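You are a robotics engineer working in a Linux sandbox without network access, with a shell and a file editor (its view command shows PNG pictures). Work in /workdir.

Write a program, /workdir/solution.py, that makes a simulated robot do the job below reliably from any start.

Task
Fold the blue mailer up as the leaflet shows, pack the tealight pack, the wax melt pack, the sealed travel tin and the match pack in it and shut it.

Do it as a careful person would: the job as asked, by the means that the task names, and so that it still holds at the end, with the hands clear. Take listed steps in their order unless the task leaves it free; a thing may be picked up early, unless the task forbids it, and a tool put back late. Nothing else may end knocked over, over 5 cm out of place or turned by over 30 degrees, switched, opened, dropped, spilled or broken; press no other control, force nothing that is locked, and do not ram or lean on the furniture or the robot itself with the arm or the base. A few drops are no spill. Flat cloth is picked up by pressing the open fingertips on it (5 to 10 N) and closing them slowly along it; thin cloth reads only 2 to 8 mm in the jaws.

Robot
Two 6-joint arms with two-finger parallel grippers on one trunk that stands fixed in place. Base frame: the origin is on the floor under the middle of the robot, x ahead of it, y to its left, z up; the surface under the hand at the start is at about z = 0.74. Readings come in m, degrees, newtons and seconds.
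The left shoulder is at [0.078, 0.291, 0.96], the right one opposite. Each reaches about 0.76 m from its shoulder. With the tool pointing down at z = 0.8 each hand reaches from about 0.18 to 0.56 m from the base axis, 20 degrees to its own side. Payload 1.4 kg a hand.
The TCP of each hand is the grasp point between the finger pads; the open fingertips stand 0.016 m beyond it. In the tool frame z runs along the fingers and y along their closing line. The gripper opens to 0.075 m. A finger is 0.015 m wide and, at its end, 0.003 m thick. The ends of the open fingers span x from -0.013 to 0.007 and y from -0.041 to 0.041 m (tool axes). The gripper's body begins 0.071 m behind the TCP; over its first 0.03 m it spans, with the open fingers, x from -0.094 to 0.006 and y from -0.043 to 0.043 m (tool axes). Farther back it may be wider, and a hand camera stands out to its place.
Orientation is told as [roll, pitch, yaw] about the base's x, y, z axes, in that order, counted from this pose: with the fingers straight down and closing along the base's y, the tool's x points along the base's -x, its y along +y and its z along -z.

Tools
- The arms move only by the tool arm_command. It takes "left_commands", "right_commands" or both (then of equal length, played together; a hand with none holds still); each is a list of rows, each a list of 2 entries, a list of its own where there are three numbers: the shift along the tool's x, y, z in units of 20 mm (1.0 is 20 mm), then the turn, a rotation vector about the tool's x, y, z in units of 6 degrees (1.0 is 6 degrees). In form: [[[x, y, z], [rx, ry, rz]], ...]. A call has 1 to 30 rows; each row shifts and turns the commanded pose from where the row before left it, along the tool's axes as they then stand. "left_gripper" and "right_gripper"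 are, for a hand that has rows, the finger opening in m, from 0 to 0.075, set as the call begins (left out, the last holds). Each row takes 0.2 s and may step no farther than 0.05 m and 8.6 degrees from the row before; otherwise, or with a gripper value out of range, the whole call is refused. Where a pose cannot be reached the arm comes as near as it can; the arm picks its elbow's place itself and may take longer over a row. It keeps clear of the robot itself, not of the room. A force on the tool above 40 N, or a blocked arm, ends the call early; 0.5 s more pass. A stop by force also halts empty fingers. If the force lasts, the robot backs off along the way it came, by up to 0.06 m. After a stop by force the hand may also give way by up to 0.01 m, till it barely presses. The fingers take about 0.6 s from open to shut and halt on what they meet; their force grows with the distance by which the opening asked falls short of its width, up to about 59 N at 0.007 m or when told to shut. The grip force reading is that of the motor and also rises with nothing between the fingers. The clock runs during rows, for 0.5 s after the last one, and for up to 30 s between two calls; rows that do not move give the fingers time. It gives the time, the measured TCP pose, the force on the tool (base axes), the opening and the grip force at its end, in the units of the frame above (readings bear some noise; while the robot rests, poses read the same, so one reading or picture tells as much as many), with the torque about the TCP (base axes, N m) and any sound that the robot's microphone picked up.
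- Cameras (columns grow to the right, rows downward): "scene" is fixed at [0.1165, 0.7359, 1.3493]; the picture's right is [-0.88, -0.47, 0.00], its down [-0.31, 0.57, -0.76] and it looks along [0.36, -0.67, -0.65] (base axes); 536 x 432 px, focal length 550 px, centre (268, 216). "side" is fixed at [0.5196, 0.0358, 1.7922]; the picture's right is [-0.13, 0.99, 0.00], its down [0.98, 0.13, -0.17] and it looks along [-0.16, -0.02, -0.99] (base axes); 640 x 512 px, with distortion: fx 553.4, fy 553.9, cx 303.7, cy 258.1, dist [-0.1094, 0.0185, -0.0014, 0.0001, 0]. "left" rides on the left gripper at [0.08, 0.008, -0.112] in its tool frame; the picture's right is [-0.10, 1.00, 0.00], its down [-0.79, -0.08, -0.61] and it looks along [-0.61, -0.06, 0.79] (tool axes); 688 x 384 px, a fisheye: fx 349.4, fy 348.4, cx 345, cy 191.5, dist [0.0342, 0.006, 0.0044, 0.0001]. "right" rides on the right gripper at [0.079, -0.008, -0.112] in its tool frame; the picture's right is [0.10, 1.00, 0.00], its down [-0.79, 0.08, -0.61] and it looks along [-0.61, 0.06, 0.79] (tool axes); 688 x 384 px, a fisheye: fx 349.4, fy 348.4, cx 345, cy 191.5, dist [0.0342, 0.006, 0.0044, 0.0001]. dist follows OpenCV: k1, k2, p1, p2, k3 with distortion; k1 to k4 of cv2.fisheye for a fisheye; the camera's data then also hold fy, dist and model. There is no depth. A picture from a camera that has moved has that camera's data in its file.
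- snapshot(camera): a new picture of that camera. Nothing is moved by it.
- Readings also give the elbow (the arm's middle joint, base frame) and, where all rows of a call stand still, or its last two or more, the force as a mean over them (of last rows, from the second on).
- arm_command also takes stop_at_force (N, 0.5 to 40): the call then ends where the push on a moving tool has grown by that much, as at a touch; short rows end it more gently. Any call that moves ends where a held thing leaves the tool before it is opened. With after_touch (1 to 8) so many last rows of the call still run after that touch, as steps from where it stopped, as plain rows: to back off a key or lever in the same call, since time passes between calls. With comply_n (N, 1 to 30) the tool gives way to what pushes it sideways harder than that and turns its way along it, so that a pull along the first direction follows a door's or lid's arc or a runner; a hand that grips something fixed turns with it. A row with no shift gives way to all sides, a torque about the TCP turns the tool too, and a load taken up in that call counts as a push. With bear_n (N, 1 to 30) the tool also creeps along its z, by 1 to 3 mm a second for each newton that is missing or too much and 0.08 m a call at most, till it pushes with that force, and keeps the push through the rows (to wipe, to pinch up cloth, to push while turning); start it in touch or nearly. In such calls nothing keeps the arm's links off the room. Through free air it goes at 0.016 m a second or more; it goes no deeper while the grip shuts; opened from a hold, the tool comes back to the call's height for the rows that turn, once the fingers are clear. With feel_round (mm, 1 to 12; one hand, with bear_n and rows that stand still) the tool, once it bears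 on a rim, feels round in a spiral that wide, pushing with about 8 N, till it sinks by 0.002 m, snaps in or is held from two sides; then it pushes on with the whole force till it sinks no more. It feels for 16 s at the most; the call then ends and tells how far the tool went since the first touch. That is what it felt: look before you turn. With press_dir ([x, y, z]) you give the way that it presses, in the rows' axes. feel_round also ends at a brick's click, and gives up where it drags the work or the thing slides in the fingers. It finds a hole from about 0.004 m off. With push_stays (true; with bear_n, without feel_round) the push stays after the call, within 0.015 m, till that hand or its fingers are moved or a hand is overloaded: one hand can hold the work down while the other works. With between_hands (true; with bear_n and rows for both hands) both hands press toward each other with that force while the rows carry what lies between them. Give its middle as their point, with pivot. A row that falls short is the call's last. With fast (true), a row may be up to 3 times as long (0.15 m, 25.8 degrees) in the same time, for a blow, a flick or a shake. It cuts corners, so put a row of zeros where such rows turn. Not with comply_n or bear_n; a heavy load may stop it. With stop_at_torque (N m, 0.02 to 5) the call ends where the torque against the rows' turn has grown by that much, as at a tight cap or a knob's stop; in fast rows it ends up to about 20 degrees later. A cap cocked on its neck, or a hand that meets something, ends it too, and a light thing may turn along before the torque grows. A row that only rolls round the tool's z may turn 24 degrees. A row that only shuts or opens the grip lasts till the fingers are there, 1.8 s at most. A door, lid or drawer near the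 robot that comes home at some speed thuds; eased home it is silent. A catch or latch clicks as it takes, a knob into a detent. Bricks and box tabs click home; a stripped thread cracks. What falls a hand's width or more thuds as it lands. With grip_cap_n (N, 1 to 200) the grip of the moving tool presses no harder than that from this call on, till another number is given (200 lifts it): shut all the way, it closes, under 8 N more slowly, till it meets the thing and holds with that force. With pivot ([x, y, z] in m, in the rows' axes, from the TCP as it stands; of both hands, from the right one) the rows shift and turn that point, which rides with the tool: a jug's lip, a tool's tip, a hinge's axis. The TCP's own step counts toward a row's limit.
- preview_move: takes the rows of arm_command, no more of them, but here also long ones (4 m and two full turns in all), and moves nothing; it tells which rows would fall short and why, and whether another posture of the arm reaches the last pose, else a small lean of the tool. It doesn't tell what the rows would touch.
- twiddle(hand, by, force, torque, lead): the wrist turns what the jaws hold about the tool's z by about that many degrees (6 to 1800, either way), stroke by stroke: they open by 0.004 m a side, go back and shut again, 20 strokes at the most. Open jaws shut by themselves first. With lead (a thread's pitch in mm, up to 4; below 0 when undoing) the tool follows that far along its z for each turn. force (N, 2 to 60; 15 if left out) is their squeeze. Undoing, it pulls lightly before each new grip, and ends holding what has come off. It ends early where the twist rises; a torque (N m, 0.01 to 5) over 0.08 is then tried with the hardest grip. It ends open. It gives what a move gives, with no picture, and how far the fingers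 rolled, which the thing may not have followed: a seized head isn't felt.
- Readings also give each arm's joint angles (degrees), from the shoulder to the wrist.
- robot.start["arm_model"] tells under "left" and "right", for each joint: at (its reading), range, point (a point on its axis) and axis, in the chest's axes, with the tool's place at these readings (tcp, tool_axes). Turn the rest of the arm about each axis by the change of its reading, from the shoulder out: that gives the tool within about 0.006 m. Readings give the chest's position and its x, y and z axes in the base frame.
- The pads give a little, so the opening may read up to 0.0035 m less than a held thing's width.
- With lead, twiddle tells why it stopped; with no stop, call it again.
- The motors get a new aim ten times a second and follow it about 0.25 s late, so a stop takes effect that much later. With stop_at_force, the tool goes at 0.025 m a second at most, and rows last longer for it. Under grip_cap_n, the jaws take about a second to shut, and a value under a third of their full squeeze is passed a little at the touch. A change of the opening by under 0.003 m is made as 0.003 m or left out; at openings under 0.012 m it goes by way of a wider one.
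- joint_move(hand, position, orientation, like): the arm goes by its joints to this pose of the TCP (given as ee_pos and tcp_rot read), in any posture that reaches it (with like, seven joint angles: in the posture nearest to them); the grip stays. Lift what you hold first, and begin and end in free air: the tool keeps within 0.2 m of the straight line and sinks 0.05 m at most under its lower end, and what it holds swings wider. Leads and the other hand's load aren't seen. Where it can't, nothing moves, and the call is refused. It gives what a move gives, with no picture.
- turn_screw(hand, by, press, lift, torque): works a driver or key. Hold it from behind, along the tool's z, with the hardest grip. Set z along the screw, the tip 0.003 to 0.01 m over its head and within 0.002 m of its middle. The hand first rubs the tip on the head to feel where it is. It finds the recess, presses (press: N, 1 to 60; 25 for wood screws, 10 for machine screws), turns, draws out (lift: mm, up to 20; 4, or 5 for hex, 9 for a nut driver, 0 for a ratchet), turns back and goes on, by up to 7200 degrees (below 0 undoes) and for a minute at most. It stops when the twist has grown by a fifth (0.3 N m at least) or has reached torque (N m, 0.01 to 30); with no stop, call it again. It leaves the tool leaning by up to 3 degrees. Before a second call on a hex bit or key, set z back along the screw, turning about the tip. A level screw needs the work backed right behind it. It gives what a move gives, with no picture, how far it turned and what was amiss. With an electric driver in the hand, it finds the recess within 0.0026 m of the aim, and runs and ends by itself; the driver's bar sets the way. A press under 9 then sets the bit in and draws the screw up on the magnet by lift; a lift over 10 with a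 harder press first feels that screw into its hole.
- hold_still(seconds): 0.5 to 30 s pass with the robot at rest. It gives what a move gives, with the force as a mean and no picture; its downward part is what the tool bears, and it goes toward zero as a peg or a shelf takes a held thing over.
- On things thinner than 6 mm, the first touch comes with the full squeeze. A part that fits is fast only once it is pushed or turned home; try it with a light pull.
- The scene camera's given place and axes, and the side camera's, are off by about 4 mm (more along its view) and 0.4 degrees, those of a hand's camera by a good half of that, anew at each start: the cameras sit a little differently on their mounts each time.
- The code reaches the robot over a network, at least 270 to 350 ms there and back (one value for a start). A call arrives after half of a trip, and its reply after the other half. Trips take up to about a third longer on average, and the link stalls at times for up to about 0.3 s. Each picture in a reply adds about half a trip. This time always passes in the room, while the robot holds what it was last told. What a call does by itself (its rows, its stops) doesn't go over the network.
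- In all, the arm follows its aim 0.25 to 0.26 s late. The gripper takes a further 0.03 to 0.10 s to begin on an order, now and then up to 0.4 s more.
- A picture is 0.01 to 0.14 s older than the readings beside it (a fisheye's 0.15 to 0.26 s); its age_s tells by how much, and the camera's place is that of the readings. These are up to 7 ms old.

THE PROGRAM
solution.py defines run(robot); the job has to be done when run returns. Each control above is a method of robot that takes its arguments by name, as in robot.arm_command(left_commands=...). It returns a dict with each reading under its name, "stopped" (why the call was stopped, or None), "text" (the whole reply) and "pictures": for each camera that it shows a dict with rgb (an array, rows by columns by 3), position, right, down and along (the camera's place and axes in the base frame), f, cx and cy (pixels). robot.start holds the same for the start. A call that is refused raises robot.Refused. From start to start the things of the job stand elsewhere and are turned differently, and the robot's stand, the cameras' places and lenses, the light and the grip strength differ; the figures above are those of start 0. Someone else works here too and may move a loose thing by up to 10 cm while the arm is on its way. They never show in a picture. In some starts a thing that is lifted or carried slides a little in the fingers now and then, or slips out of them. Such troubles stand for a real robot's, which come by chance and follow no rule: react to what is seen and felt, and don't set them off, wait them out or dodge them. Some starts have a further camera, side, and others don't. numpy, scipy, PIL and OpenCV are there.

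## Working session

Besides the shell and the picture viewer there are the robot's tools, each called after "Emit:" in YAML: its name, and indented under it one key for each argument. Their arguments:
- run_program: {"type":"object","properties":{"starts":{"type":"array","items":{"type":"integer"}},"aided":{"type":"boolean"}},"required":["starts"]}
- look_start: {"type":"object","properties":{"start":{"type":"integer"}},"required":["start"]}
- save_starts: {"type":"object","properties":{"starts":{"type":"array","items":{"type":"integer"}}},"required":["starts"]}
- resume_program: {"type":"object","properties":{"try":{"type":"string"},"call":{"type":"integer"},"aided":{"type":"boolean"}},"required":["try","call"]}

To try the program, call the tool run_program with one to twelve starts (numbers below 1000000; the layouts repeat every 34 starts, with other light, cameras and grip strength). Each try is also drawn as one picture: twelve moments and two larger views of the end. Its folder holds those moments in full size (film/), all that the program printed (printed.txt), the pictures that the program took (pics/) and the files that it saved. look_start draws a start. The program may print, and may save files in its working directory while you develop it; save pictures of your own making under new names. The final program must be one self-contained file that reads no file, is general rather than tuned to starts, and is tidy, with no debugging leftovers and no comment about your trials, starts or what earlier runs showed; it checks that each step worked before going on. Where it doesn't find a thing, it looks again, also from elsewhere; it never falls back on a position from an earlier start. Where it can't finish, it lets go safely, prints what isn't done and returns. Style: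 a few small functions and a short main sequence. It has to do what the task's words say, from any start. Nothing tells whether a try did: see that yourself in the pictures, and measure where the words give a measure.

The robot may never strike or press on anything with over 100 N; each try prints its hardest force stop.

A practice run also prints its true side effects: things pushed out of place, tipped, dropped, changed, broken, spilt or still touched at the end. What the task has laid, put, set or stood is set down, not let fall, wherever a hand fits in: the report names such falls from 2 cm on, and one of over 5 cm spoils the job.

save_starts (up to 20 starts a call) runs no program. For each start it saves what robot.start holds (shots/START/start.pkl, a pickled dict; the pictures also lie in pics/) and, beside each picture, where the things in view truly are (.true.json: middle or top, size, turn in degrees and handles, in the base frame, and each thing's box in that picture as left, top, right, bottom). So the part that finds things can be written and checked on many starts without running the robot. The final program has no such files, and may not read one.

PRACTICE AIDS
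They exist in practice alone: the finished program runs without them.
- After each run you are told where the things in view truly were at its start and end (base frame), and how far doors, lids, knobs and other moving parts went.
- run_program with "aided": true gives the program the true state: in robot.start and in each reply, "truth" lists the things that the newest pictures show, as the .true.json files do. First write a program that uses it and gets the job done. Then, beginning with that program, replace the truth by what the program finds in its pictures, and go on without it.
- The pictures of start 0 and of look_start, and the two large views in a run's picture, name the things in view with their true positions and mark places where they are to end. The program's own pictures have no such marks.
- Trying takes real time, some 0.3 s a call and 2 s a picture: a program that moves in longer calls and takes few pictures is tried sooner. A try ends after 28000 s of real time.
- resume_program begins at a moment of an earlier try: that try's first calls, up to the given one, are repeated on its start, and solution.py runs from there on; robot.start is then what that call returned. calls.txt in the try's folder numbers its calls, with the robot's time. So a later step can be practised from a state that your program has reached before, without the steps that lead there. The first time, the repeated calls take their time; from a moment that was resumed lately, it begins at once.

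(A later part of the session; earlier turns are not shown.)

```bash
cd /workdir && cat src/see.py src/rig.py
```

```text
from base import *
from blank import *

SLOTS = [[(sx * 84, sy * 18.5), (sx * 84, sy * 43.5), (sx * 89, sy * 43.5), (sx * 89, sy * 18.5)][::sx * sy] for sx in (-1, 1) for sy in (-1, 1)]


def edge_samples(spacing=4.0):
    """Points along every panel's outline: panel number, point, direction of the edge."""
    rows = []
    for k, (name, panel) in enumerate(PANELS.items()):
        for outline in [panel[3]] + (SLOTS if name == 'base' else []):
            for a, b in zip(np.array(outline, float), np.roll(outline, -1, 0)):
                n = int(np.linalg.norm(b - a) / spacing)
                rows += [[k, *(a + (b - a) * (i + 0.5) / n) / 1000, CARD / 2, *unit(b - a), 0] for i in range(n)]
    rows = np.array(rows)
    return rows[:, 0].astype(int), rows[:, 1:4], rows[:, 4:]


def panel_masks():
    masks = np.zeros((len(PANELS), 900, 900), np.uint8)
    for mask, (name, panel) in zip(masks, PANELS.items()):
        for outline, value in [(panel[3], 1)] + [(s, 0) for s in SLOTS if name == 'base']:
            cv2.fillPoly(mask, [np.int32((np.array(outline) + (225, 140)) * 32)], value, shift=4)
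    return masks


EDGE_PANEL, EDGE_POINT, EDGE_ALONG = edge_samples()
MASKS = panel_masks()


def cast(frames, origin, rays):
    """For rays from origin: the number of the first panel met (-1: none) and how far along the ray it is."""
    first, depth = np.full(len(rays), -1), np.full(len(rays), np.inf)
    for k, T in enumerate(frames):
        o, d = T[:3, :3].T @ (origin - T[:3, 3]), rays @ T[:3, :3]
        t = (CARD / 2 - o[2]) / (d[:, 2] + 1e-12)
        cell = np.clip((o[:2] + t[:, None] * d[:, :2] + (0.225, 0.14)) * 2000 + 0.5, 0, 899).astype(int)
        hit = (t > 0) & (t < depth) & (MASKS[k, cell[:, 1], cell[:, 0]] > 0)
        first[hit], depth[hit] = k, t[hit]
    return first, depth


def frames_of(M, angles):
    return np.array([M @ T for T in panel_poses(angles).values()])


def camera_pose(pic):
    return pose(pic['position'], Rot.from_matrix(np.array([pic['right'], pic['down'], pic['along']]).T).as_matrix())


def posed(pic, C):
    return dict(pic, position=C[:3, 3], right=C[:3, 0], down=C[:3, 1], along=C[:3, 2])


def sample(image, uv):
    uv = uv.astype(np.float32)
    return cv2.remap(image, uv[..., 0], uv[..., 1], cv2.INTER_LINEAR, borderMode=cv2.BORDER_REPLICATE)


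def blueness(rgb):
    rgb = rgb.astype(np.float32)
    return (rgb[..., 2] - rgb[..., 0]) / (rgb[..., 2] + rgb[..., 0] + 12)


def find_edges(pic, frames, reach):
    """Seeks the blank's visible outline in a picture, up to reach pixels from where the model puts it."""
    F, eye = frames[EDGE_PANEL], np.asarray(pic['position'])
    R = F[:, :3, :3]
    P = np.einsum('nij,nj->ni', R, EDGE_POINT) + F[:, :3, 3]
    along, normal = np.einsum('nij,nj->ni', R, EDGE_ALONG), R[:, :, 2]
    out = np.cross(P - eye, along)
    out *= (np.sign(np.sum(out * np.cross(along, normal), 1)) / (np.linalg.norm(out, axis=1) + 1e-12))[:, None]
    face = np.sign(np.sum(out * normal, 1))[:, None] * CARD / 2
    own, near = cast(frames, eye, P - 0.0012 * out - eye)
    behind, _ = cast(frames, eye, P + 0.002 * out - eye)
    P = P + face * normal
    uv = project(pic, P)
    t = project(pic, P + 0.001 * along) - uv
    n = np.c_[t[:, 1], -t[:, 0]] / (np.linalg.norm(t, axis=1, keepdims=True) + 1e-9)
    n *= np.sign(np.sum(n * (project(pic, P + 0.001 * out) - uv), 1))[:, None]
    h, w = pic['rgb'].shape[:2]
    ok = (own == EDGE_PANEL) & (behind < 0) & (uv > 3).all(1) & (uv < (w - 4, h - 4)).all(1) & ((P - eye) @ pic['along'] > 0.02)
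    if ok.sum() < 5:
        return None
    i = np.flatnonzero(ok)
    s = np.arange(-reach - 3, reach + 3.1, 0.5)
    side = np.c_[n[i, 1], -n[i, 0]][:, None]
    line = uv[i, None] + s[None, :, None] * n[i, None]
    rgb = sum(sample(pic['rgb'], line + d * side).astype(np.float32) for d in (-1, 0, 1)) / 3
    blue, red = blueness(rgb), rgb[..., 0]
    fall = (blue[:, 2:-10] - blue[:, 10:-2]) * (blue[:, :-12] > 0.06) * (blue[:, 12:] < -0.03) * (red[:, 12:] > 50)
    j = np.argmax(fall * np.exp(-0.25 * (s[6:-6] / reach) ** 2), 1)
    rows = np.arange(len(i))[:, None]
    window = (rgb[..., 0] - 0.5 * rgb[..., 2])[rows, j[:, None] + np.arange(13)]
    low, high = window[:, :6].min(1, keepdims=True), window[:, 7:].max(1, keepdims=True)
    rise = np.clip((window - low) / (high - low + 1e-6), 0, 1)
    rise[np.arange(13) < np.argmin(window[:, :6], 1)[:, None]] = 0
    rise[np.arange(13) > 7 + np.argmax(window[:, 7:], 1)[:, None]] = 1
    offset = s[6 + j] + 3.25 - 0.5 * rise.sum(1)
    good = fall[rows[:, 0], j] > 0.12
    i, offset = i[good], offset[good]
    return dict(panel=EDGE_PANEL[i], point=EDGE_POINT[i] + face[i] * [0, 0, 1], uv=uv[i] + offset[:, None] * n[i], normal=n[i], sought=int(ok.sum()))


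def edge_misfit(pic, frames, e):
    F = frames[e['panel']]
    P = np.einsum('nij,nj->ni', F[:, :3, :3], e['point']) + F[:, :3, 3]
    return np.sum((project(pic, P) - e['uv']) * e['normal'], 1)


def twist(x):
    return pose(x[:3], cv2.Rodrigues(x[3:6])[0])


def fit_edges(model, spread, reaches, x=None):
    """Robust fit of the parameters x (prior: zero +- spread); model(x) gives the pictures and the panels' frames."""
    spread = np.asarray(spread, float)
    x = np.zeros(len(spread)) if x is None else x.copy()
    for reach in reaches:
        pics, frames = model(x)
        edges = [find_edges(p, frames, reach) for p in pics]

        def misfit(x):
            pics, frames = model(x)
            return np.concatenate([edge_misfit(p, frames, e) for p, e in zip(pics, edges) if e] + [[]])
        r0, x0 = misfit(x), x.copy()
        J = np.array([(misfit(x + d) - r0) / 1e-3 for d in np.diag(spread * 1e-3)]).T
        for scale in np.geomspace(reach / 2, max(0.5, reach / 8), 8):
            r = r0 + J @ ((x - x0) / spread)
            w = 0.25 / (1 + (r / scale) ** 2) ** 2 / max(1, scale) ** 2
            H = J.T @ (J * w[:, None]) + np.eye(len(x))
            x = x - spread * np.linalg.solve(H, J.T @ (w * r) + x / spread)
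    r = misfit(x)
    return x, dict(cov=np.linalg.inv(H) * np.outer(spread, spread), r=r, edges=edges, good=int((abs(r) < 1.2).sum()))


def find_tip(pic, guess):
    """The pixel of the dark fingertip's apex near guess, or None."""
    u, v = np.int32(guess) - (24, 22)
    light = cv2.resize(pic['rgb'][v:v + 50, u:u + 48].max(2).astype(np.float32), None, fx=4, fy=4, interpolation=cv2.INTER_CUBIC)
    finger, ground = np.percentile(light[150:], 15), np.median(light[:30])
    if ground < 1.5 * finger + 10:
        return None
    _, labels = cv2.connectedComponents(np.uint8(light < (finger + ground) / 2))
    rows, cols = np.nonzero(labels == np.argmax(np.bincount(labels[-1], minlength=2)[1:]) + 1)
    if len(rows) < 800 or rows.min() < 8:
        return None
    top = rows < rows.min() + 10
    return np.array([u + (cols[top].mean() + 0.5) / 4 - 0.5, v + rows.min() / 4 - 0.5])
from base import *
from blank import *
from see import *

TABLE = 0.74
SPRING = np.array([80, 80, 80, 10, 10, 10.0])
FLEX = np.array([0.31, 0.07, 0.03, 0.04, 0.1, 0.11])
APEX = np.array([[0.007, -0.0385, 0.0133], [0.007, 0.0385, 0.0133]])
NAME = {'L': 'left', 'R': 'right'}
FOLDS = list(PANELS)[1:]


class Belief:
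    """A Gaussian over the arms' and cameras' errors, the mailer's place and its fold angles."""
    ARM = [0.05] * 6 + [0.004] * 3 + [0.008] * 3
    CAMERA = [0.004, 0.004, 0.007] + [0.007] * 3
    PARTS = dict(left=ARM, right=ARM, scene=CAMERA, side=CAMERA, jitter=[0.0006] * 3 + [0.002] * 3,
                 place=[0.02, 0.02, 0.1], **{name: [0.05] for name in FOLDS})

    def __init__(self):
        ends = np.cumsum([len(v) for v in self.PARTS.values()])
        self.index = {k: np.arange(e - len(v), e) for (k, v), e in zip(self.PARTS.items(), ends)}
        self.x = np.zeros(ends[-1])
        self.cov = np.diag(np.concatenate(list(self.PARTS.values())) ** 2)

    def get(self, name, x=None):
        return (self.x if x is None else x)[self.index[name]]

    def reset(self, name, value, spread):
        i = self.index[name]
        self.x[i], self.cov[i], self.cov[:, i] = value, 0, 0
        self.cov[i, i] = np.square(spread)

    def loosen(self, name, spread):
        i = self.index[name]
        self.cov[i, i] += np.square(spread)

    def place(self, x=None):
        p = self.get('place', x)
        return pose([p[0], p[1], TABLE], turn([0, 0, 1], np.degrees(p[2])))

    def angles(self, x=None):
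        return {name: float(self.get(name, x)[0]) for name in FOLDS}

    def frames(self, x=None):
        return frames_of(self.place(x), self.angles(x))

    def update(self, views, reaches):
        """Fits the belief to the edges in the views: (camera, function from the state to the posed picture)."""
        self.reset('jitter', 0, self.PARTS['jitter'])
        sigma = np.sqrt(np.diag(self.cov))
        parts = {camera for camera, _ in views} | {'jitter', 'place'} | {f for f in FOLDS if sigma[self.index[f]] > 0.1}
        active = np.concatenate([self.index[k] for k in parts])
        prior, x = np.linalg.inv(self.cov / np.outer(sigma, sigma)), self.x.copy()
        for reach in reaches:
            frames = self.frames(x)
            found = [(view, find_edges(view(x), frames, reach)) for _, view in views]
            found = [(view, e) for view, e in found if e]
            if not found:
                return 0

            def misfit(x):
                frames = self.frames(x)
                return np.concatenate([edge_misfit(view(x), frames, e) for view, e in found])
            r0, x0 = misfit(x), x.copy()
            J = np.zeros((len(r0), len(x)))
            for i in active:
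                J[:, i] = (misfit(x + np.eye(len(x))[i] * sigma[i] * 0.01) - r0) * 100
            for scale in np.geomspace(reach / 2, max(0.5, reach / 8), 8):
                r = r0 + J @ ((x - x0) / sigma)
                w = 0.25 / (1 + (r / scale) ** 2) ** 2 / max(1, scale) ** 2
                H = J.T @ (J * w[:, None]) + prior
                x = x - sigma * np.linalg.solve(H, J.T @ (w * r) + prior @ ((x - self.x) / sigma))
        self.x, self.cov = x, np.linalg.inv(H) * np.outer(sigma, sigma)
        self.found = found
        return int((abs(misfit(x)) < 1.2).sum())


class Hand:
    """One arm: turns true poses and forces into commands, and readings into true poses and forces."""

    def __init__(self, rig, side):
        start = rig.robot.start
        self.rig, self.name = rig, NAME[side]
        self.kin = Kin(start['arm_model'][self.name], np.array(start['chest position']))
        self.cmd = self.read()
        self.mount = np.linalg.inv(self.cmd) @ camera_pose(start['pictures'][self.name])
        self.shift = np.zeros(3)

    def reading(self, key):
        return self.rig.last[self.name + '_' + key]

    def read(self):
        return pose(self.reading('ee_pos'), rpy(*self.reading('tcp_rot')))

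    def solve(self, T):
        return self.kin.ik(T, np.radians(self.reading('joint angles'))[[0, 1, 3, 4, 5, 6]])[0]

    def bent(self, read):
        q = self.solve(read)
        return q + FLEX * (q - self.solve(self.cmd))

    def corrected(self, q, x=None):
        e = self.rig.belief.get(self.name, x)
        T = self.kin.fk(q + e[:6])[0]
        return pose(T[:3, 3] + e[6:9], cv2.Rodrigues(e[9:])[0] @ T[:3, :3])

    def true(self):
        return self.corrected(self.bent(self.read()))

    def command(self, T, *loads):
        """The command under which the tool stands at T while it exerts the loads: force, point, force, point ..."""
        e = self.rig.belief.get(self.name)
        q = self.solve(pose(T[:3, 3] - e[6:9], cv2.Rodrigues(-e[9:])[0] @ T[:3, :3]))
        wrench = sum((np.r_[force, np.cross(point - T[:3, 3], force)] for force, point in zip(loads[::2], loads[1::2])), np.zeros(6))
        sprung = self.kin.jac(q)[1].T @ wrench / SPRING
        sprung /= max(1, np.degrees(abs(sprung).max()) / 13)
        return self.kin.fk(q - e[:6] + (1 + FLEX) * sprung)[0]

    def push(self):
        """The force that the fingertips exert, from how far the joints are sprung."""
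        q = self.solve(self.read())
        T, J = self.kin.jac(q)
        A = J[:3].T + np.cross(J[3:].T, T[:3, :3] @ [0, 0, 0.015])
        return np.linalg.lstsq(A / SPRING[:, None], self.solve(self.cmd) - q, rcond=None)[0]

    def view(self, pic):
        q = self.bent(camera_pose(pic) @ np.linalg.inv(self.mount))
        belief, mount = self.rig.belief, pose(-self.shift) @ self.mount
        return lambda x: posed(pic, self.corrected(q, x) @ twist(belief.get('jitter', x)) @ mount)

    def tip_shift(self, pic):
        """Where the open fingertips stand in the hand camera's picture, as a shift of the tool."""
        pic = posed(pic, self.mount)
        tips = [find_tip(pic, uv) for uv in project(pic, APEX)]
        if any(t is None for t in tips):
            return None
        fit = least_squares(lambda m: (project(pic, APEX + m / 1000) - tips).ravel(), np.zeros(3))
        return fit.x / 1000 if abs(fit.fun).max() < 1.5 else None


class Rig:
    def __init__(self, robot):
        self.robot, self.last, self.belief = robot, robot.start, Belief()
        self.hands = {side: Hand(self, side) for side in 'LR'}

    def send(self, paths, step=0.02, deg=6.0, grip=None, wait=0, **options):
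        """Plays the commanded poses of both hands together; False if the robot stopped short."""
        grip = grip or {}
        paths = {h: [self.hands[h].cmd] + paths.get(h, []) for h in {*paths, *grip}}
        n = max(2, *map(len, paths.values()))
        paths = {h: p + p[-1:] * (n - len(p)) for h, p in paths.items()}
        ways = {h: p[:1] for h, p in paths.items()}
        for i in range(1, n):
            gaps = [apart(p[i - 1], p[i]) for p in paths.values()]
            k = max(1, *(int(np.ceil(max(d / step, a / deg) - 1e-6)) for d, a in gaps))
            for h, p in paths.items():
                ways[h] += [blend(p[i - 1], p[i], (j + 1) / k) for j in range(k)]
        ways = {h: w + w[-1:] * wait for h, w in ways.items()}
        for first in range(0, max(map(len, ways.values())) - 1, 30):
            call = dict(options)
            for h, way in ways.items():
                way = way[first:first + 31]
                steps = [np.linalg.inv(A) @ B for A, B in zip(way, way[1:])]
                call[NAME[h] + '_commands'] = [[(D[:3, 3] / 0.02).tolist(), (np.degrees(rotvec(D[:3, :3])) / 6).tolist()] for D in steps]
                if h in grip:
                    call[NAME[h] + '_gripper'] = float(grip[h])
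                self.hands[h].cmd = way[-1]
            self.last = self.robot.arm_command(**call)
            odd = [l for l in self.last['text'].split('\n') if not l.startswith(('clock', 'left', 'right', 'chest', 'stopped'))]
            if odd or self.last['stopped']:
                print('  !!', self.last['clock'], self.last['stopped'], odd)
            if self.last['stopped']:
                for h in ways:
                    self.hands[h].cmd = self.hands[h].read()
                return False
        return True

    def move(self, **options):
        """Moves the hands (L=, R=) through true poses; a tuple adds the force to push with there."""
        paths = {h: options.pop(h) for h in 'LR' if h in options}
        paths = {h: p if isinstance(p, list) else [p] for h, p in paths.items()}
        return self.send({h: [self.hands[h].command(*(a if isinstance(a, tuple) else (a,))) for a in p] for h, p in paths.items()}, **options)

    def view(self, camera):
        reply = self.robot.snapshot(camera=camera)
        self.truth = reply.get('truth')
        pic = self.pic = reply['pictures'][camera]
        for hand in self.hands.values():
            if hand.name == camera:
                return camera, hand.view(pic)
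        return camera, lambda x: posed(pic, camera_pose(pic) @ twist(self.belief.get(camera, x)))
```

```bash
cd /workdir && cat src/fold.py
```

```text
from rig import *

X, Y, Z = np.eye(3)
SIGN = {'L': -1, 'R': 1}
OTHER = {'L': 'R', 'R': 'L'}
PARK = {'L': pose([0.28, 0.33, 0.93], DOWN), 'R': pose([0.28, -0.33, 0.93], DOWN)}
TIP = np.array([0.001, 0.0, 0.0153])


class Failed(Exception):
    pass


def aim(spin=0, out=0, back=0):
    """A hand's axes in the mailer's frame: fingers down and closing along x, camera in front;
    then spun about z, and its body leant toward +y (back) and +x (out)."""
    return turn(Y, out) @ turn(X, -back) @ turn(Z, spin) @ np.array([[0, -1, 0], [-1, 0, 0], [0, 0, -1.0]])


class Arc:
    """The way of a fingertip that rides at a point of a panel while a crease turns."""

    def __init__(self, job, crease, point, axes, panel=None, pad=0, **bent):
        self.job, self.crease, self.point, self.axes, self.pad = job, crease, point, axes, pad
        self.panel, self.bent = panel or crease, bent
        self.centre = (self.at(0) + self.at(180)) / 2
        self.radius = np.linalg.norm(self.at(0) - self.centre)

    def at(self, angle):
        return self.job.on_panel(self.panel, self.point, **self.bent, **{self.crease: angle})

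    def outward(self, angle):
        return (self.at(angle) - self.centre) / self.radius

    def spot(self, angle, across=0.0, along=0.0, shift=(0, 0, 0)):
        force = across * self.outward(angle + 90) - along * self.outward(angle)
        axes = self.axes(angle) if callable(self.axes) else self.axes
        return self.job.spot(self.at(angle) + shift, axes, self.pad, force)

    def felt(self, near):
        """The angle at which the fingertip stands, and how hard it turns the panel."""
        tip, force = self.job.feel(self.job.worker, self.pad)
        d = tip - self.centre
        angle = near + np.degrees(np.arctan2(d @ self.outward(near + 90), d @ self.outward(near)))
        return angle, force @ self.outward(angle + 90)


class Job:
    """Two-handed work in the mailer's frame (mm), which may be mirrored in x."""

    def __init__(self, rig):
        self.rig, self.belief, self.holding, self.braced = rig, rig.belief, None, False
        self.sides('R')

    def sides(self, worker, mirror=None):
        self.worker, self.helper, self.mirror = worker, OTHER[worker], mirror or SIGN[worker]

    def frame(self):
        return self.belief.place() @ np.diag([self.mirror, 1, 1, 1])

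    def name(self, panel):
        """The panel's full name; of a pair, the one on the +x side."""
        return panel if panel in PANELS else panel + 'LR'[self.mirror > 0]

    def angle(self, panel):
        return self.belief.angles()[self.name(panel)]

    def expect(self, spread=3.0, **angles):
        for panel, angle in angles.items():
            self.belief.reset(self.name(panel), angle, spread)

    def on_panel(self, panel, point, **bent):
        angles = {**self.belief.angles(), **{self.name(k): v for k, v in bent.items()}}
        flip = np.array([self.mirror, 1, 1])
        return flip * apply(panel_poses(angles)[self.name(panel)], flip * point / 1000) * 1000

    def tip(self, pad):
        """A point of the fingertips in the tool's frame: pad is its offset along the closing line, or (toward the camera, that)."""
        x, y = pad if isinstance(pad, tuple) else (0, pad)
        return TIP + np.array([x, self.mirror * y, 0]) / 1000

    def spot(self, point, axes, pad=0, force=(0, 0, 0)):
        """Pose, force and contact point of a hand whose fingertip is at point."""
        M = self.frame()
        P, R = apply(M, np.divide(point, 1000)), M[:3, :3] @ axes @ np.diag([1, self.mirror, 1])
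        return pose(P - R @ self.tip(pad), R), M[:3, :3] @ force, P

    def feel(self, side, pad=0):
        """A fingertip's place and push."""
        hand, back = self.rig.hands[side], np.linalg.inv(self.frame())
        return apply(back @ hand.true(), self.tip(pad)) * 1000, back[:3, :3] @ hand.push()

    def help(self, spots, grip=None, **options):
        return self.rig.move(**{self.helper: spots}, grip=None if grip is None else {self.helper: grip / 1000}, **options)

    def work(self, spots, grip=None, **options):
        """Moves the working hand, while a holding hand takes up half of its sideways push."""
        paths = {self.worker: spots}
        if self.holding:
            T, press, P = self.holding
            if self.braced:
                paths[self.helper] = [(T, press, P, -force, point) for _, force, point in spots]
            else:
                paths[self.helper] = [(T, press - 0.5 * s[1] * [1, 1, 0] - np.linalg.norm(s[1]) * Z, P) for s in spots]
        return self.rig.move(**paths, grip=None if grip is None else {self.worker: grip / 1000}, **options)

    def hold(self, point, axes, press=7, above=70):
        """Pins the mailer to the table with the helping hand's closed fingertips."""
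        p = np.array([*point, 4.0])
        self.help([self.spot(p + above * Z, axes)], grip=0, step=0.03, deg=8)
        self.holding = self.spot(p, axes, force=-press * Z)
        self.help([self.spot(p + 10 * Z, axes), self.spot(p, axes), self.holding], step=0.012)

    def pinch(self, point, axes, above=60):
        """Takes an upright wall from above with the helping hand."""
        self.help([self.spot(np.add(point, above * Z), axes)], grip=40, step=0.03, deg=8)
        self.holding = self.spot(point, axes)
        self.help([self.holding], step=0.015)
        self.help([self.holding], grip=0, wait=3)

    def bear(self, press):
        """Presses the pinched mailer down."""
        T, _, P = self.holding
        self.holding = T, -press * Z, P
        self.help([T, self.holding], step=0.012)

    def heel(self, degrees):
        """Lifts the pinched mailer's +x side, about the far end of its other side flap."""
        M, foot = self.frame(), np.array([-0.2, 0, 0])
        R = turn(Y, -degrees)
        self.help([self.holding[0], M @ pose(foot - R @ foot, R) @ np.linalg.inv(M) @ self.holding[0]], step=0.012)

    def let_go(self, above=70, grip=None):
        T, self.holding = self.holding[0], None
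        if grip:
            self.help([T], grip=grip, wait=2)
        self.help([T, pose(above / 1000 * Z) @ T], step=0.015)

    def sweep(self, arc, start, end, across, along=0.0, stride=20):
        """Turns a panel along an arc, pushing as hard as it proves to need. Gives the angle reached."""
        aimed = reached = start
        for _ in range(int((end - start) / stride) + 8):
            goal = min(end, aimed + stride, reached + stride + 5)
            self.work([arc.spot(a, across, along) for a in np.linspace(aimed, goal, 2 + int(abs(goal - aimed) / 15))[1:]], step=0.008)
            aimed = goal
            reached, across = arc.felt(aimed)
            self.expect(**{arc.crease: reached})
            say(self, '%s %.0f>%.1f T%.1f' % (arc.crease, aimed, reached, across), arc.pad, self.braced)
            if aimed == end and reached > end - 1.5:
                break
        if reached < end - 12:
            raise Failed('the %s does not fold' % arc.crease)
        return reached

    def look(self, tag, cameras=None, moved=0.003):
        """Corrects the belief by pictures."""
        cameras = cameras or (NAME[self.worker], NAME[self.helper], 'scene')
        self.belief.loosen('place', (moved, moved, 6 * moved))
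        for hand in NAME.values():
            self.belief.loosen(hand, [0] * 6 + [0.001] * 3 + [0.003] * 3)
        n = self.belief.update([shot(self.rig, c, tag, True) for c in cameras], (20, 10, 5, 2))
        compare(self, tag, n, len(cameras))
```

```bash
cd /workdir && cat src/steps.py src/lid.py
```

```text
from fold import *


def crack(job, arc, height, push):
    """Lifts a flat panel by a finger's friction on its edge, till the crease keeps a slight bend."""
    edge, out = arc.at(0) * (1, 1, 0), unit(arc.outward(0) * (1, 1, 0))
    job.work([job.spot(edge + 12 * out + 50 * Z, arc.axes, arc.pad)], grip=2 * abs(arc.pad), step=0.03, deg=8)
    job.work([job.spot(edge + gap * out, arc.axes, arc.pad, -inward * out - down * Z) for gap, inward, down in ((9, 0, 0), (8, 0, 4), (0, 1, 4), (0, push, 3))], step=0.008)
    say(job, 'in', arc.pad, True)
    job.work([arc.spot(a, min(a / 20, 1) * 200 / arc.radius, push) for a in np.linspace(0, height, 6)[1:]], step=0.008, wait=1)
    say(job, 'top %.1f %.1f' % arc.felt(height), arc.pad, True)
    peek(job, 'top')
    job.work([arc.spot(height - 12, 1, push - 1), arc.spot(height - 22, 0, push / 2), arc.spot(height - 24), arc.spot(height - 24, shift=20 * out)], step=0.008)
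    job.expect(**{arc.crease: height - 21})
    peek(job, 'rest')


def crack_lid(job):
    job.hold((0, 100), aim(-90, -5, -12))
    crack(job, Arc(job, 'lid', (0, 283, 1), aim(-90, 0, 14), panel='tuck', pad=14, tuck=6), 30, 7)
    job.let_go(30)


def raise_back(job):
    job.hold((0, -10), aim(-90, -5, -38), above=30)
    rod, bend = aim(-90, 0, 45), job.angle('lid')
    under = np.array([0, 268, 3.0])
    job.work([job.spot(under + shift, rod) for shift in ((0, 45, 25), (0, 25, 0), (0, 5, 0), (0, -3, 30))], grip=0, step=0.015)
    way = [(10, 'tuck', 271, 10), (30, 'tuck', 271, 15), (50, 'tuck', 268, 18), (62, 'lid', 215, 15), (72, 'lid', 160, 9), (80, 'back', 106, 0)]
    job.work([Arc(job, 'back', (0, y, -2), aim(-90, 0, 50), panel, lid=bend + give, tuck=3).spot(a, 120 / (y - 59)) for a, panel, y, give in way], step=0.015)
    job.expect(back=80)
    peek(job, 'slid')
    arc = Arc(job, 'back', (0, 106, -2), lambda a: aim(-90, 0, np.interp(a, (100, 150), (50, 35))))
    job.sweep(arc, 80, 135, 3)
    peek(job, 'pushed')
    job.sweep(arc, 135, 150, 7)
    peek(job, 'pushed', ('scene', 'left', 'right'))
    job.work([arc.spot(a, max(0, (a - 100) / 10)) for a in (135, 120, 100, 85)] + [job.spot((0, 200, 70), rod)], step=0.015)
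    job.expect(back=85, lid=-10)
    peek(job, 'rest')


def tipped(job, degrees, axes, shift=(0, 0, 0)):
    """A hand that straddles the tuck flap while the mailer is tipped about its back crease."""
    crease = np.array([0, 59.0, 0])
    point = crease + turn(X, -degrees) @ (job.on_panel('tuck', (0, 255, 1)) + shift - crease)
    return job.spot(point, turn(X, -degrees * 0.6) @ axes)


def slip_under(job, point, rod, outward, axes):
    """Tips the mailer backward, lays the working hand's closed fingers at point and lowers the mailer onto them."""
    job.help([tipped(job, 0, axes, 60 * Z)], grip=45, step=0.03, deg=8)
    job.help([tipped(job, a, axes) for a in (0, 10, 20, 30, 38)], step=0.015)
    peek(job, 'tipped')
    job.work([job.spot(point + 45 * outward + 40 * Z, rod), job.spot(point + 25 * outward, rod), job.spot(point, rod)], grip=0, step=0.02, deg=8)
    job.help([tipped(job, a, axes) for a in (30, 20, 10, 4)] + [tipped(job, 4, axes, 60 * Z)], step=0.015)
    peek(job, 'lowered')


def raise_front(job):
    rod = aim(-90, 0, -45)
    slip_under(job, np.array([45, -104, 3.0]), rod, -Y, aim(-90, -40, 0))
    job.expect(front=17)
    job.help([job.spot((-60, 40, 255), aim(-90, -45, 0)), job.spot((-90, 0, 200), aim(-90, -45, -5))], grip=0, step=0.03)
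    job.hold((-45, 22), aim(-90, -25, -10), 18, above=100)
    peek(job, 'held')
    arc = Arc(job, 'front', (45, -105, -2), lambda a: aim(-90, np.interp(a, (20, 80), (0, 8)), np.interp(a, (100, 150), (-45, -42))))
    job.sweep(arc, 10, 130, 5, stride=30)
    peek(job, 'pushed')
    job.sweep(arc, 130, 147, 6, 2)
    peek(job, 'pushed', ('scene', 'left', 'right'))
    job.work([arc.spot(a, max(0, (a - 100) / 10)) for a in (135, 120, 100, 85)] + [job.spot((45, -140, 70), rod)], step=0.015)
    job.expect(front=85)
    peek(job, 'rest')


GRASP = (-50, -58, 25), aim(-90, -30, 0)


def carry(job, place):
    """Drags the pinched mailer to a new place (x, y, yaw)."""
    start, (T, _, P) = job.belief.get('place').copy(), job.holding
    back, way = np.linalg.inv(job.belief.place()), []
    for s in np.linspace(0, 1, 13):
        job.belief.reset('place', start + s * (place - start), (0.003, 0.003, 0.03))
        move = job.belief.place() @ back
        way.append(pose(0.008 * Z) @ move @ T)
    job.holding = move @ T, np.zeros(3), apply(move, P)
    job.help(way + [job.holding], step=0.015)


def fold_ear(job, ear):
    if ear == 'fear':
        arc = Arc(job, ear, (132, -72, -5), aim(90, 32, 0))
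    else:
        arc = Arc(job, ear, (134, 74, -5), lambda a: aim(*(np.interp(a, (10, 60, 100), v) for v in ((0, 30, 90), (43, 40, 36), (-10, -30, -20)))), back=86)
    start = -50 if ear == 'bear' else -25
    job.work([arc.spot(start, shift=(45, 0, 50)), arc.spot(start)], grip=0, step=0.03, deg=8)
    peek(job, 'ready')
    job.sweep(arc, start, 145, 2, stride=60)
    peek(job, 'pushed', ('scene', NAME[job.worker]))
    job.work([arc.spot(a) for a in (120, 90, 60)] + [arc.spot(60, shift=(45, 0, 50))], step=0.02)
    job.expect(**{ear: 82})
    peek(job, 'rest')


def right_back(job):
    """Stands the back wall up again by pressing its ear down."""
    axes = aim(90, 22, -15)
    top = job.on_panel('bear', (135, 104, 1))
    low = job.on_panel('bear', (135, 104, 1), back=93)
    job.work([job.spot(top + (30, 0, 50), axes), job.spot(top + 15 * Z, axes)], grip=0, step=0.03, deg=8)
    job.work([job.spot(top, axes), job.spot(low, axes, force=-2.5 * Z)], step=0.008, wait=1)
    say(job, 'pressed'); peek(job, 'pressed', (NAME[job.worker], 'scene'))
    job.work([job.spot(top + 15 * Z, axes), job.spot(top + (30, 0, 50), axes)], step=0.015)
    peek(job, 'rest', (NAME[job.worker], 'scene'))


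def fold_side(job):
    cam, width = (NAME[job.worker],), 46

    def finger(x, z, lean, pad=0, force=(0, 0)):
        return job.spot((x, -15, z), aim(0, lean, np.interp(lean, (0, 30, 45), (-28, -25, 0))), pad, (force[0], 0, force[1]))

    def under(outer, roll, reach, *rest):
        return finger(*job.on_panel('inner', (reach, 0, -2), outer=outer, top=roll, inner=roll)[::2], *rest)
    job.work([finger(265, 50, 45)], grip=0, step=0.03, deg=8)
    job.heel(12)
    job.holding, held = None, job.holding
    job.work([finger(240, 10, 45), finger(185, 10, 45)], step=0.02)
    job.holding = held
    job.bear(16)
    job.work([under(20, 4, 192, 45, 0, (-2, 1.5)), under(40, 7, 192, 45, 0, (-2, 1.5))], step=0.015)
    job.work([under(*stage, width / 2, force) for *stage, force in ((55, 10, 194, 42, (-2, 1)), (80, 14, 194, 35, (-2, 0)), (90, 25, 192, 30, (-2, -1)), (90, 37, 190, 28, (-1, -2)))], grip=width, step=0.015)
    say(job, 'up', width / 2, True)
    job.work([finger(x, z, lean, width / 2, (0, -3)) for x, z, lean in ((55, 63, 28), (53, 50, 15))], step=0.008)
    say(job, 'over', width / 2, True)
    job.work([finger(x, z, lean, width / 2, (0, -3)) for x, z, lean in ((52, 38, 5), (52, 30, 0))], step=0.008)
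    say(job, 'down', width / 2, True)
    job.work([finger(79, 24, 0, 0, (0, -2))], grip=32, step=0.004)
    job.work([finger(80, 14, 0, 0, (0, -4))], step=0.006)
    say(job, 'w28', 14, True)
    job.work([finger(88, 12, 0)], grip=0, wait=4)
    say(job, 'shut'); peek(job, 'shut', cam)
    for w, down in ((7, 18), (7, 26), (8.5, 20)):
        job.work([finger(90, 16, 0)], grip=w, wait=1)
        say(job, 'eased %.1f' % job.rig.hands[job.worker].reading('finger_force')); peek(job, 'eased', cam)
        job.work([finger(90, 12, 0, 0, (0, -down))], step=0.008, wait=1)
        text = job.rig.last['text']
        say(job, 'pushed %.1f' % job.rig.hands[job.worker].reading('finger_force')); peek(job, 'pushed', cam)
        if 'click' in text:
            break
    job.work([finger(90, 12, 0)], step=0.008)
    job.rig.send({}, grip={job.worker: 0.035}, wait=2)
    job.work([finger(90, 80, 0), finger(120, 110, 10)])
    peek(job, 'rest', cam)


def swap(job):
    """The working hand takes over the front wall, and the other hand becomes the worker."""
    job.let_go(70, grip=40)
    job.help([job.spot((-170, -40, 110), aim(-60, -30, 0))], step=0.03, deg=8)
    job.sides(job.helper)
    peek(job, 'free')
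    job.pinch(*GRASP)
    job.bear(10)


def raise_walls(job):
    """With the lid to the robot's left or right: stands the back and front walls up and turns the lid away."""
    near_lid, mirror = ('L', 1) if np.cos(job.belief.get('place')[2]) > 0 else ('R', -1)
    job.sides(near_lid, mirror)
    crack_lid(job)
    raise_back(job)
    job.let_go(30)
    job.help([job.spot((30, -190, 70), aim(-90, 0, -40))], step=0.03)
    job.work([job.spot((0, 160, 250), aim(-90, -40, 10))], step=0.03, deg=8)
    job.sides(job.helper, mirror)
    raise_front(job)
    job.rig.move(**{job.worker: PARK[job.worker]}, step=0.04)
    job.let_go(90)
    job.pinch(*GRASP)
    yaw = job.belief.get('place')[2]
    carry(job, np.array([0.42, 0, yaw + (-np.pi / 2 - yaw + np.pi) % (2 * np.pi) - np.pi]))
    job.bear(10)
from steps import *

LEAN = 70


def clamp_lid(job):
    """The helping hand takes the lid and its flat wing from the side."""
    axes = aim(-90, -LEAN, 0)
    job.help([job.spot(job.on_panel('lid', (-67, 150, 1)) - 85 * axes[:, 2], axes)], grip=50, step=0.03, deg=8)
    job.look('clamp', moved=0.008)
    job.help([job.spot(job.on_panel('lid', (-67, 150, 1)), axes)], step=0.02)
    job.expect(lid=0)
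    job.holding, job.braced = job.spot(job.on_panel('lid', (-67, 150, 1)), axes), True
    job.help([job.holding], grip=0, wait=3)
    job.bear(7)


def swing(job, flap, point, axes, force, end, pad=31, stride=20):
    """Sweeps a flap of the lid round with the front finger."""
    arc = Arc(job, flap, point, axes, pad=pad)
    job.work([arc.spot(-38, shift=(60, 0, 15))], grip=62, step=0.03, deg=8)
    job.look('ready')
    arc = Arc(job, flap, point, axes, pad=pad)
    job.work([arc.spot(-38), arc.spot(-20)], step=0.02)
    job.sweep(arc, -15, end, force, stride=stride)
    return arc


def release(job, arc, start, rest):
    job.work([arc.spot(start)], grip=62, wait=1)
    job.work([arc.spot(a) for a in np.linspace(start, rest - 12, 4)[1:]] + [arc.spot(rest - 12, shift=-70 * arc.axes[:, 2])], step=0.015)
    job.expect(10, **{arc.crease: rest})
    job.look('rest')


def fold_tuck(job):
    release(job, swing(job, 'tuck', (35, 270, -1), aim(90, 58, 0), 5, 110, (6, 31), 15), 100, 62)


def fold_wing(job):
    """Sweeps a wing round and squeezes it onto the lid."""
    axes = aim(90, LEAN, 0)
    arc = swing(job, 'wing', (118, 164, -2), axes, 3.5, 130)
    job.work([job.spot(arc.at(132) * (1, 0, 1) + (0, 57, 0), axes)], grip=0, wait=3)
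    say(job, 'squeezed', 0, True)
    release(job, arc, 135, 90)


def take_tuck(job):
    """The working hand takes the tuck flap, and the hand that held the lid becomes the worker."""
    clamp, job.holding = job.holding[0], None
    job.sides(job.helper)
    axes = turn(X, job.angle('tuck')) @ aim(-90, -40, 0)
    point = job.on_panel('tuck', (15, 250, 1))
    job.help([job.spot(point - 70 * axes[:, 2] - side * X, axes) for side in (100, 0)], grip=36, step=0.03, deg=8)
    job.help([job.spot(point, axes)], step=0.015)
    job.help([job.spot(point, axes)], grip=0, wait=3)
    job.work([clamp], grip=62, wait=2)
    job.work([clamp @ pose(-0.085 * Z)], step=0.02)
    job.holding = job.spot(point, axes)
    job.bear(7)


def fold_flaps(job):
    clamp_lid(job)
    fold_tuck(job); save_state(job.rig)
    fold_wing(job)
    take_tuck(job); say(job, 'taken', 0, True)
    fold_wing(job)
    T, job.holding, job.braced = job.holding[0], None, False
    job.help([T], step=0.012)
    job.help([T], grip=36, wait=2)
    job.help([T @ pose(-0.07 * Z), job.spot((-200, -40, 170), aim(-60, -30, 0))], step=0.02, deg=8)


def shut_lid(job):
    axes, width = aim(90, 35, 0), 45

    def wedge(lid, tuck, back=0, down=0, above=0):
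        front = job.on_panel('tuck', (0, 268, -1), lid=lid, tuck=tuck)
        return job.spot(front + above * Z, turn(X, max(0, lid + tuck / 2 - 90)) @ axes, (4, width / 2), (0, back, -down))

    def top(lid, down=0, above=0):
        return job.spot(job.on_panel('lid', (0, 195, -1), lid=lid) + above * Z, axes, (4, -32), -down * Z)

    def tell(tag):
        say(job, tag, (4, width / 2)); peek(job, tag, ('scene', NAME[job.worker]))
    job.work([job.spot((150, 50, 215), axes), wedge(job.angle('lid'), job.angle('tuck'), above=28)], grip=width, step=0.03, deg=8)
    job.look('over')
    lid, tuck = job.angle('lid'), job.angle('tuck')
    job.work([wedge(lid, tuck, above=10), wedge(lid, tuck, 0, 1), wedge(lid + 5, 85, 0, 4), wedge(15, 108, 1.5, 5)], step=0.008)
    tell('folded')
    for stage in ((30, 110, 1, 4.5), (45, 110, 0, 3.5), (56, 110, 0, 3), (64, 110, 0, 3), (71, 108, 0, 3)):
        job.work([wedge(*stage)], step=0.006)
        tell('down')
    job.work([top(72, 3)], grip=64, step=0.008)
    tell('open')
    job.work([top(80, 3), top(90, 4), top(90, 12)], step=0.008, wait=10)
    tell('pressed')
    job.work([top(90), top(80), top(60), top(60, 0, 80)], step=0.008, wait=5)
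    tell('off')
```

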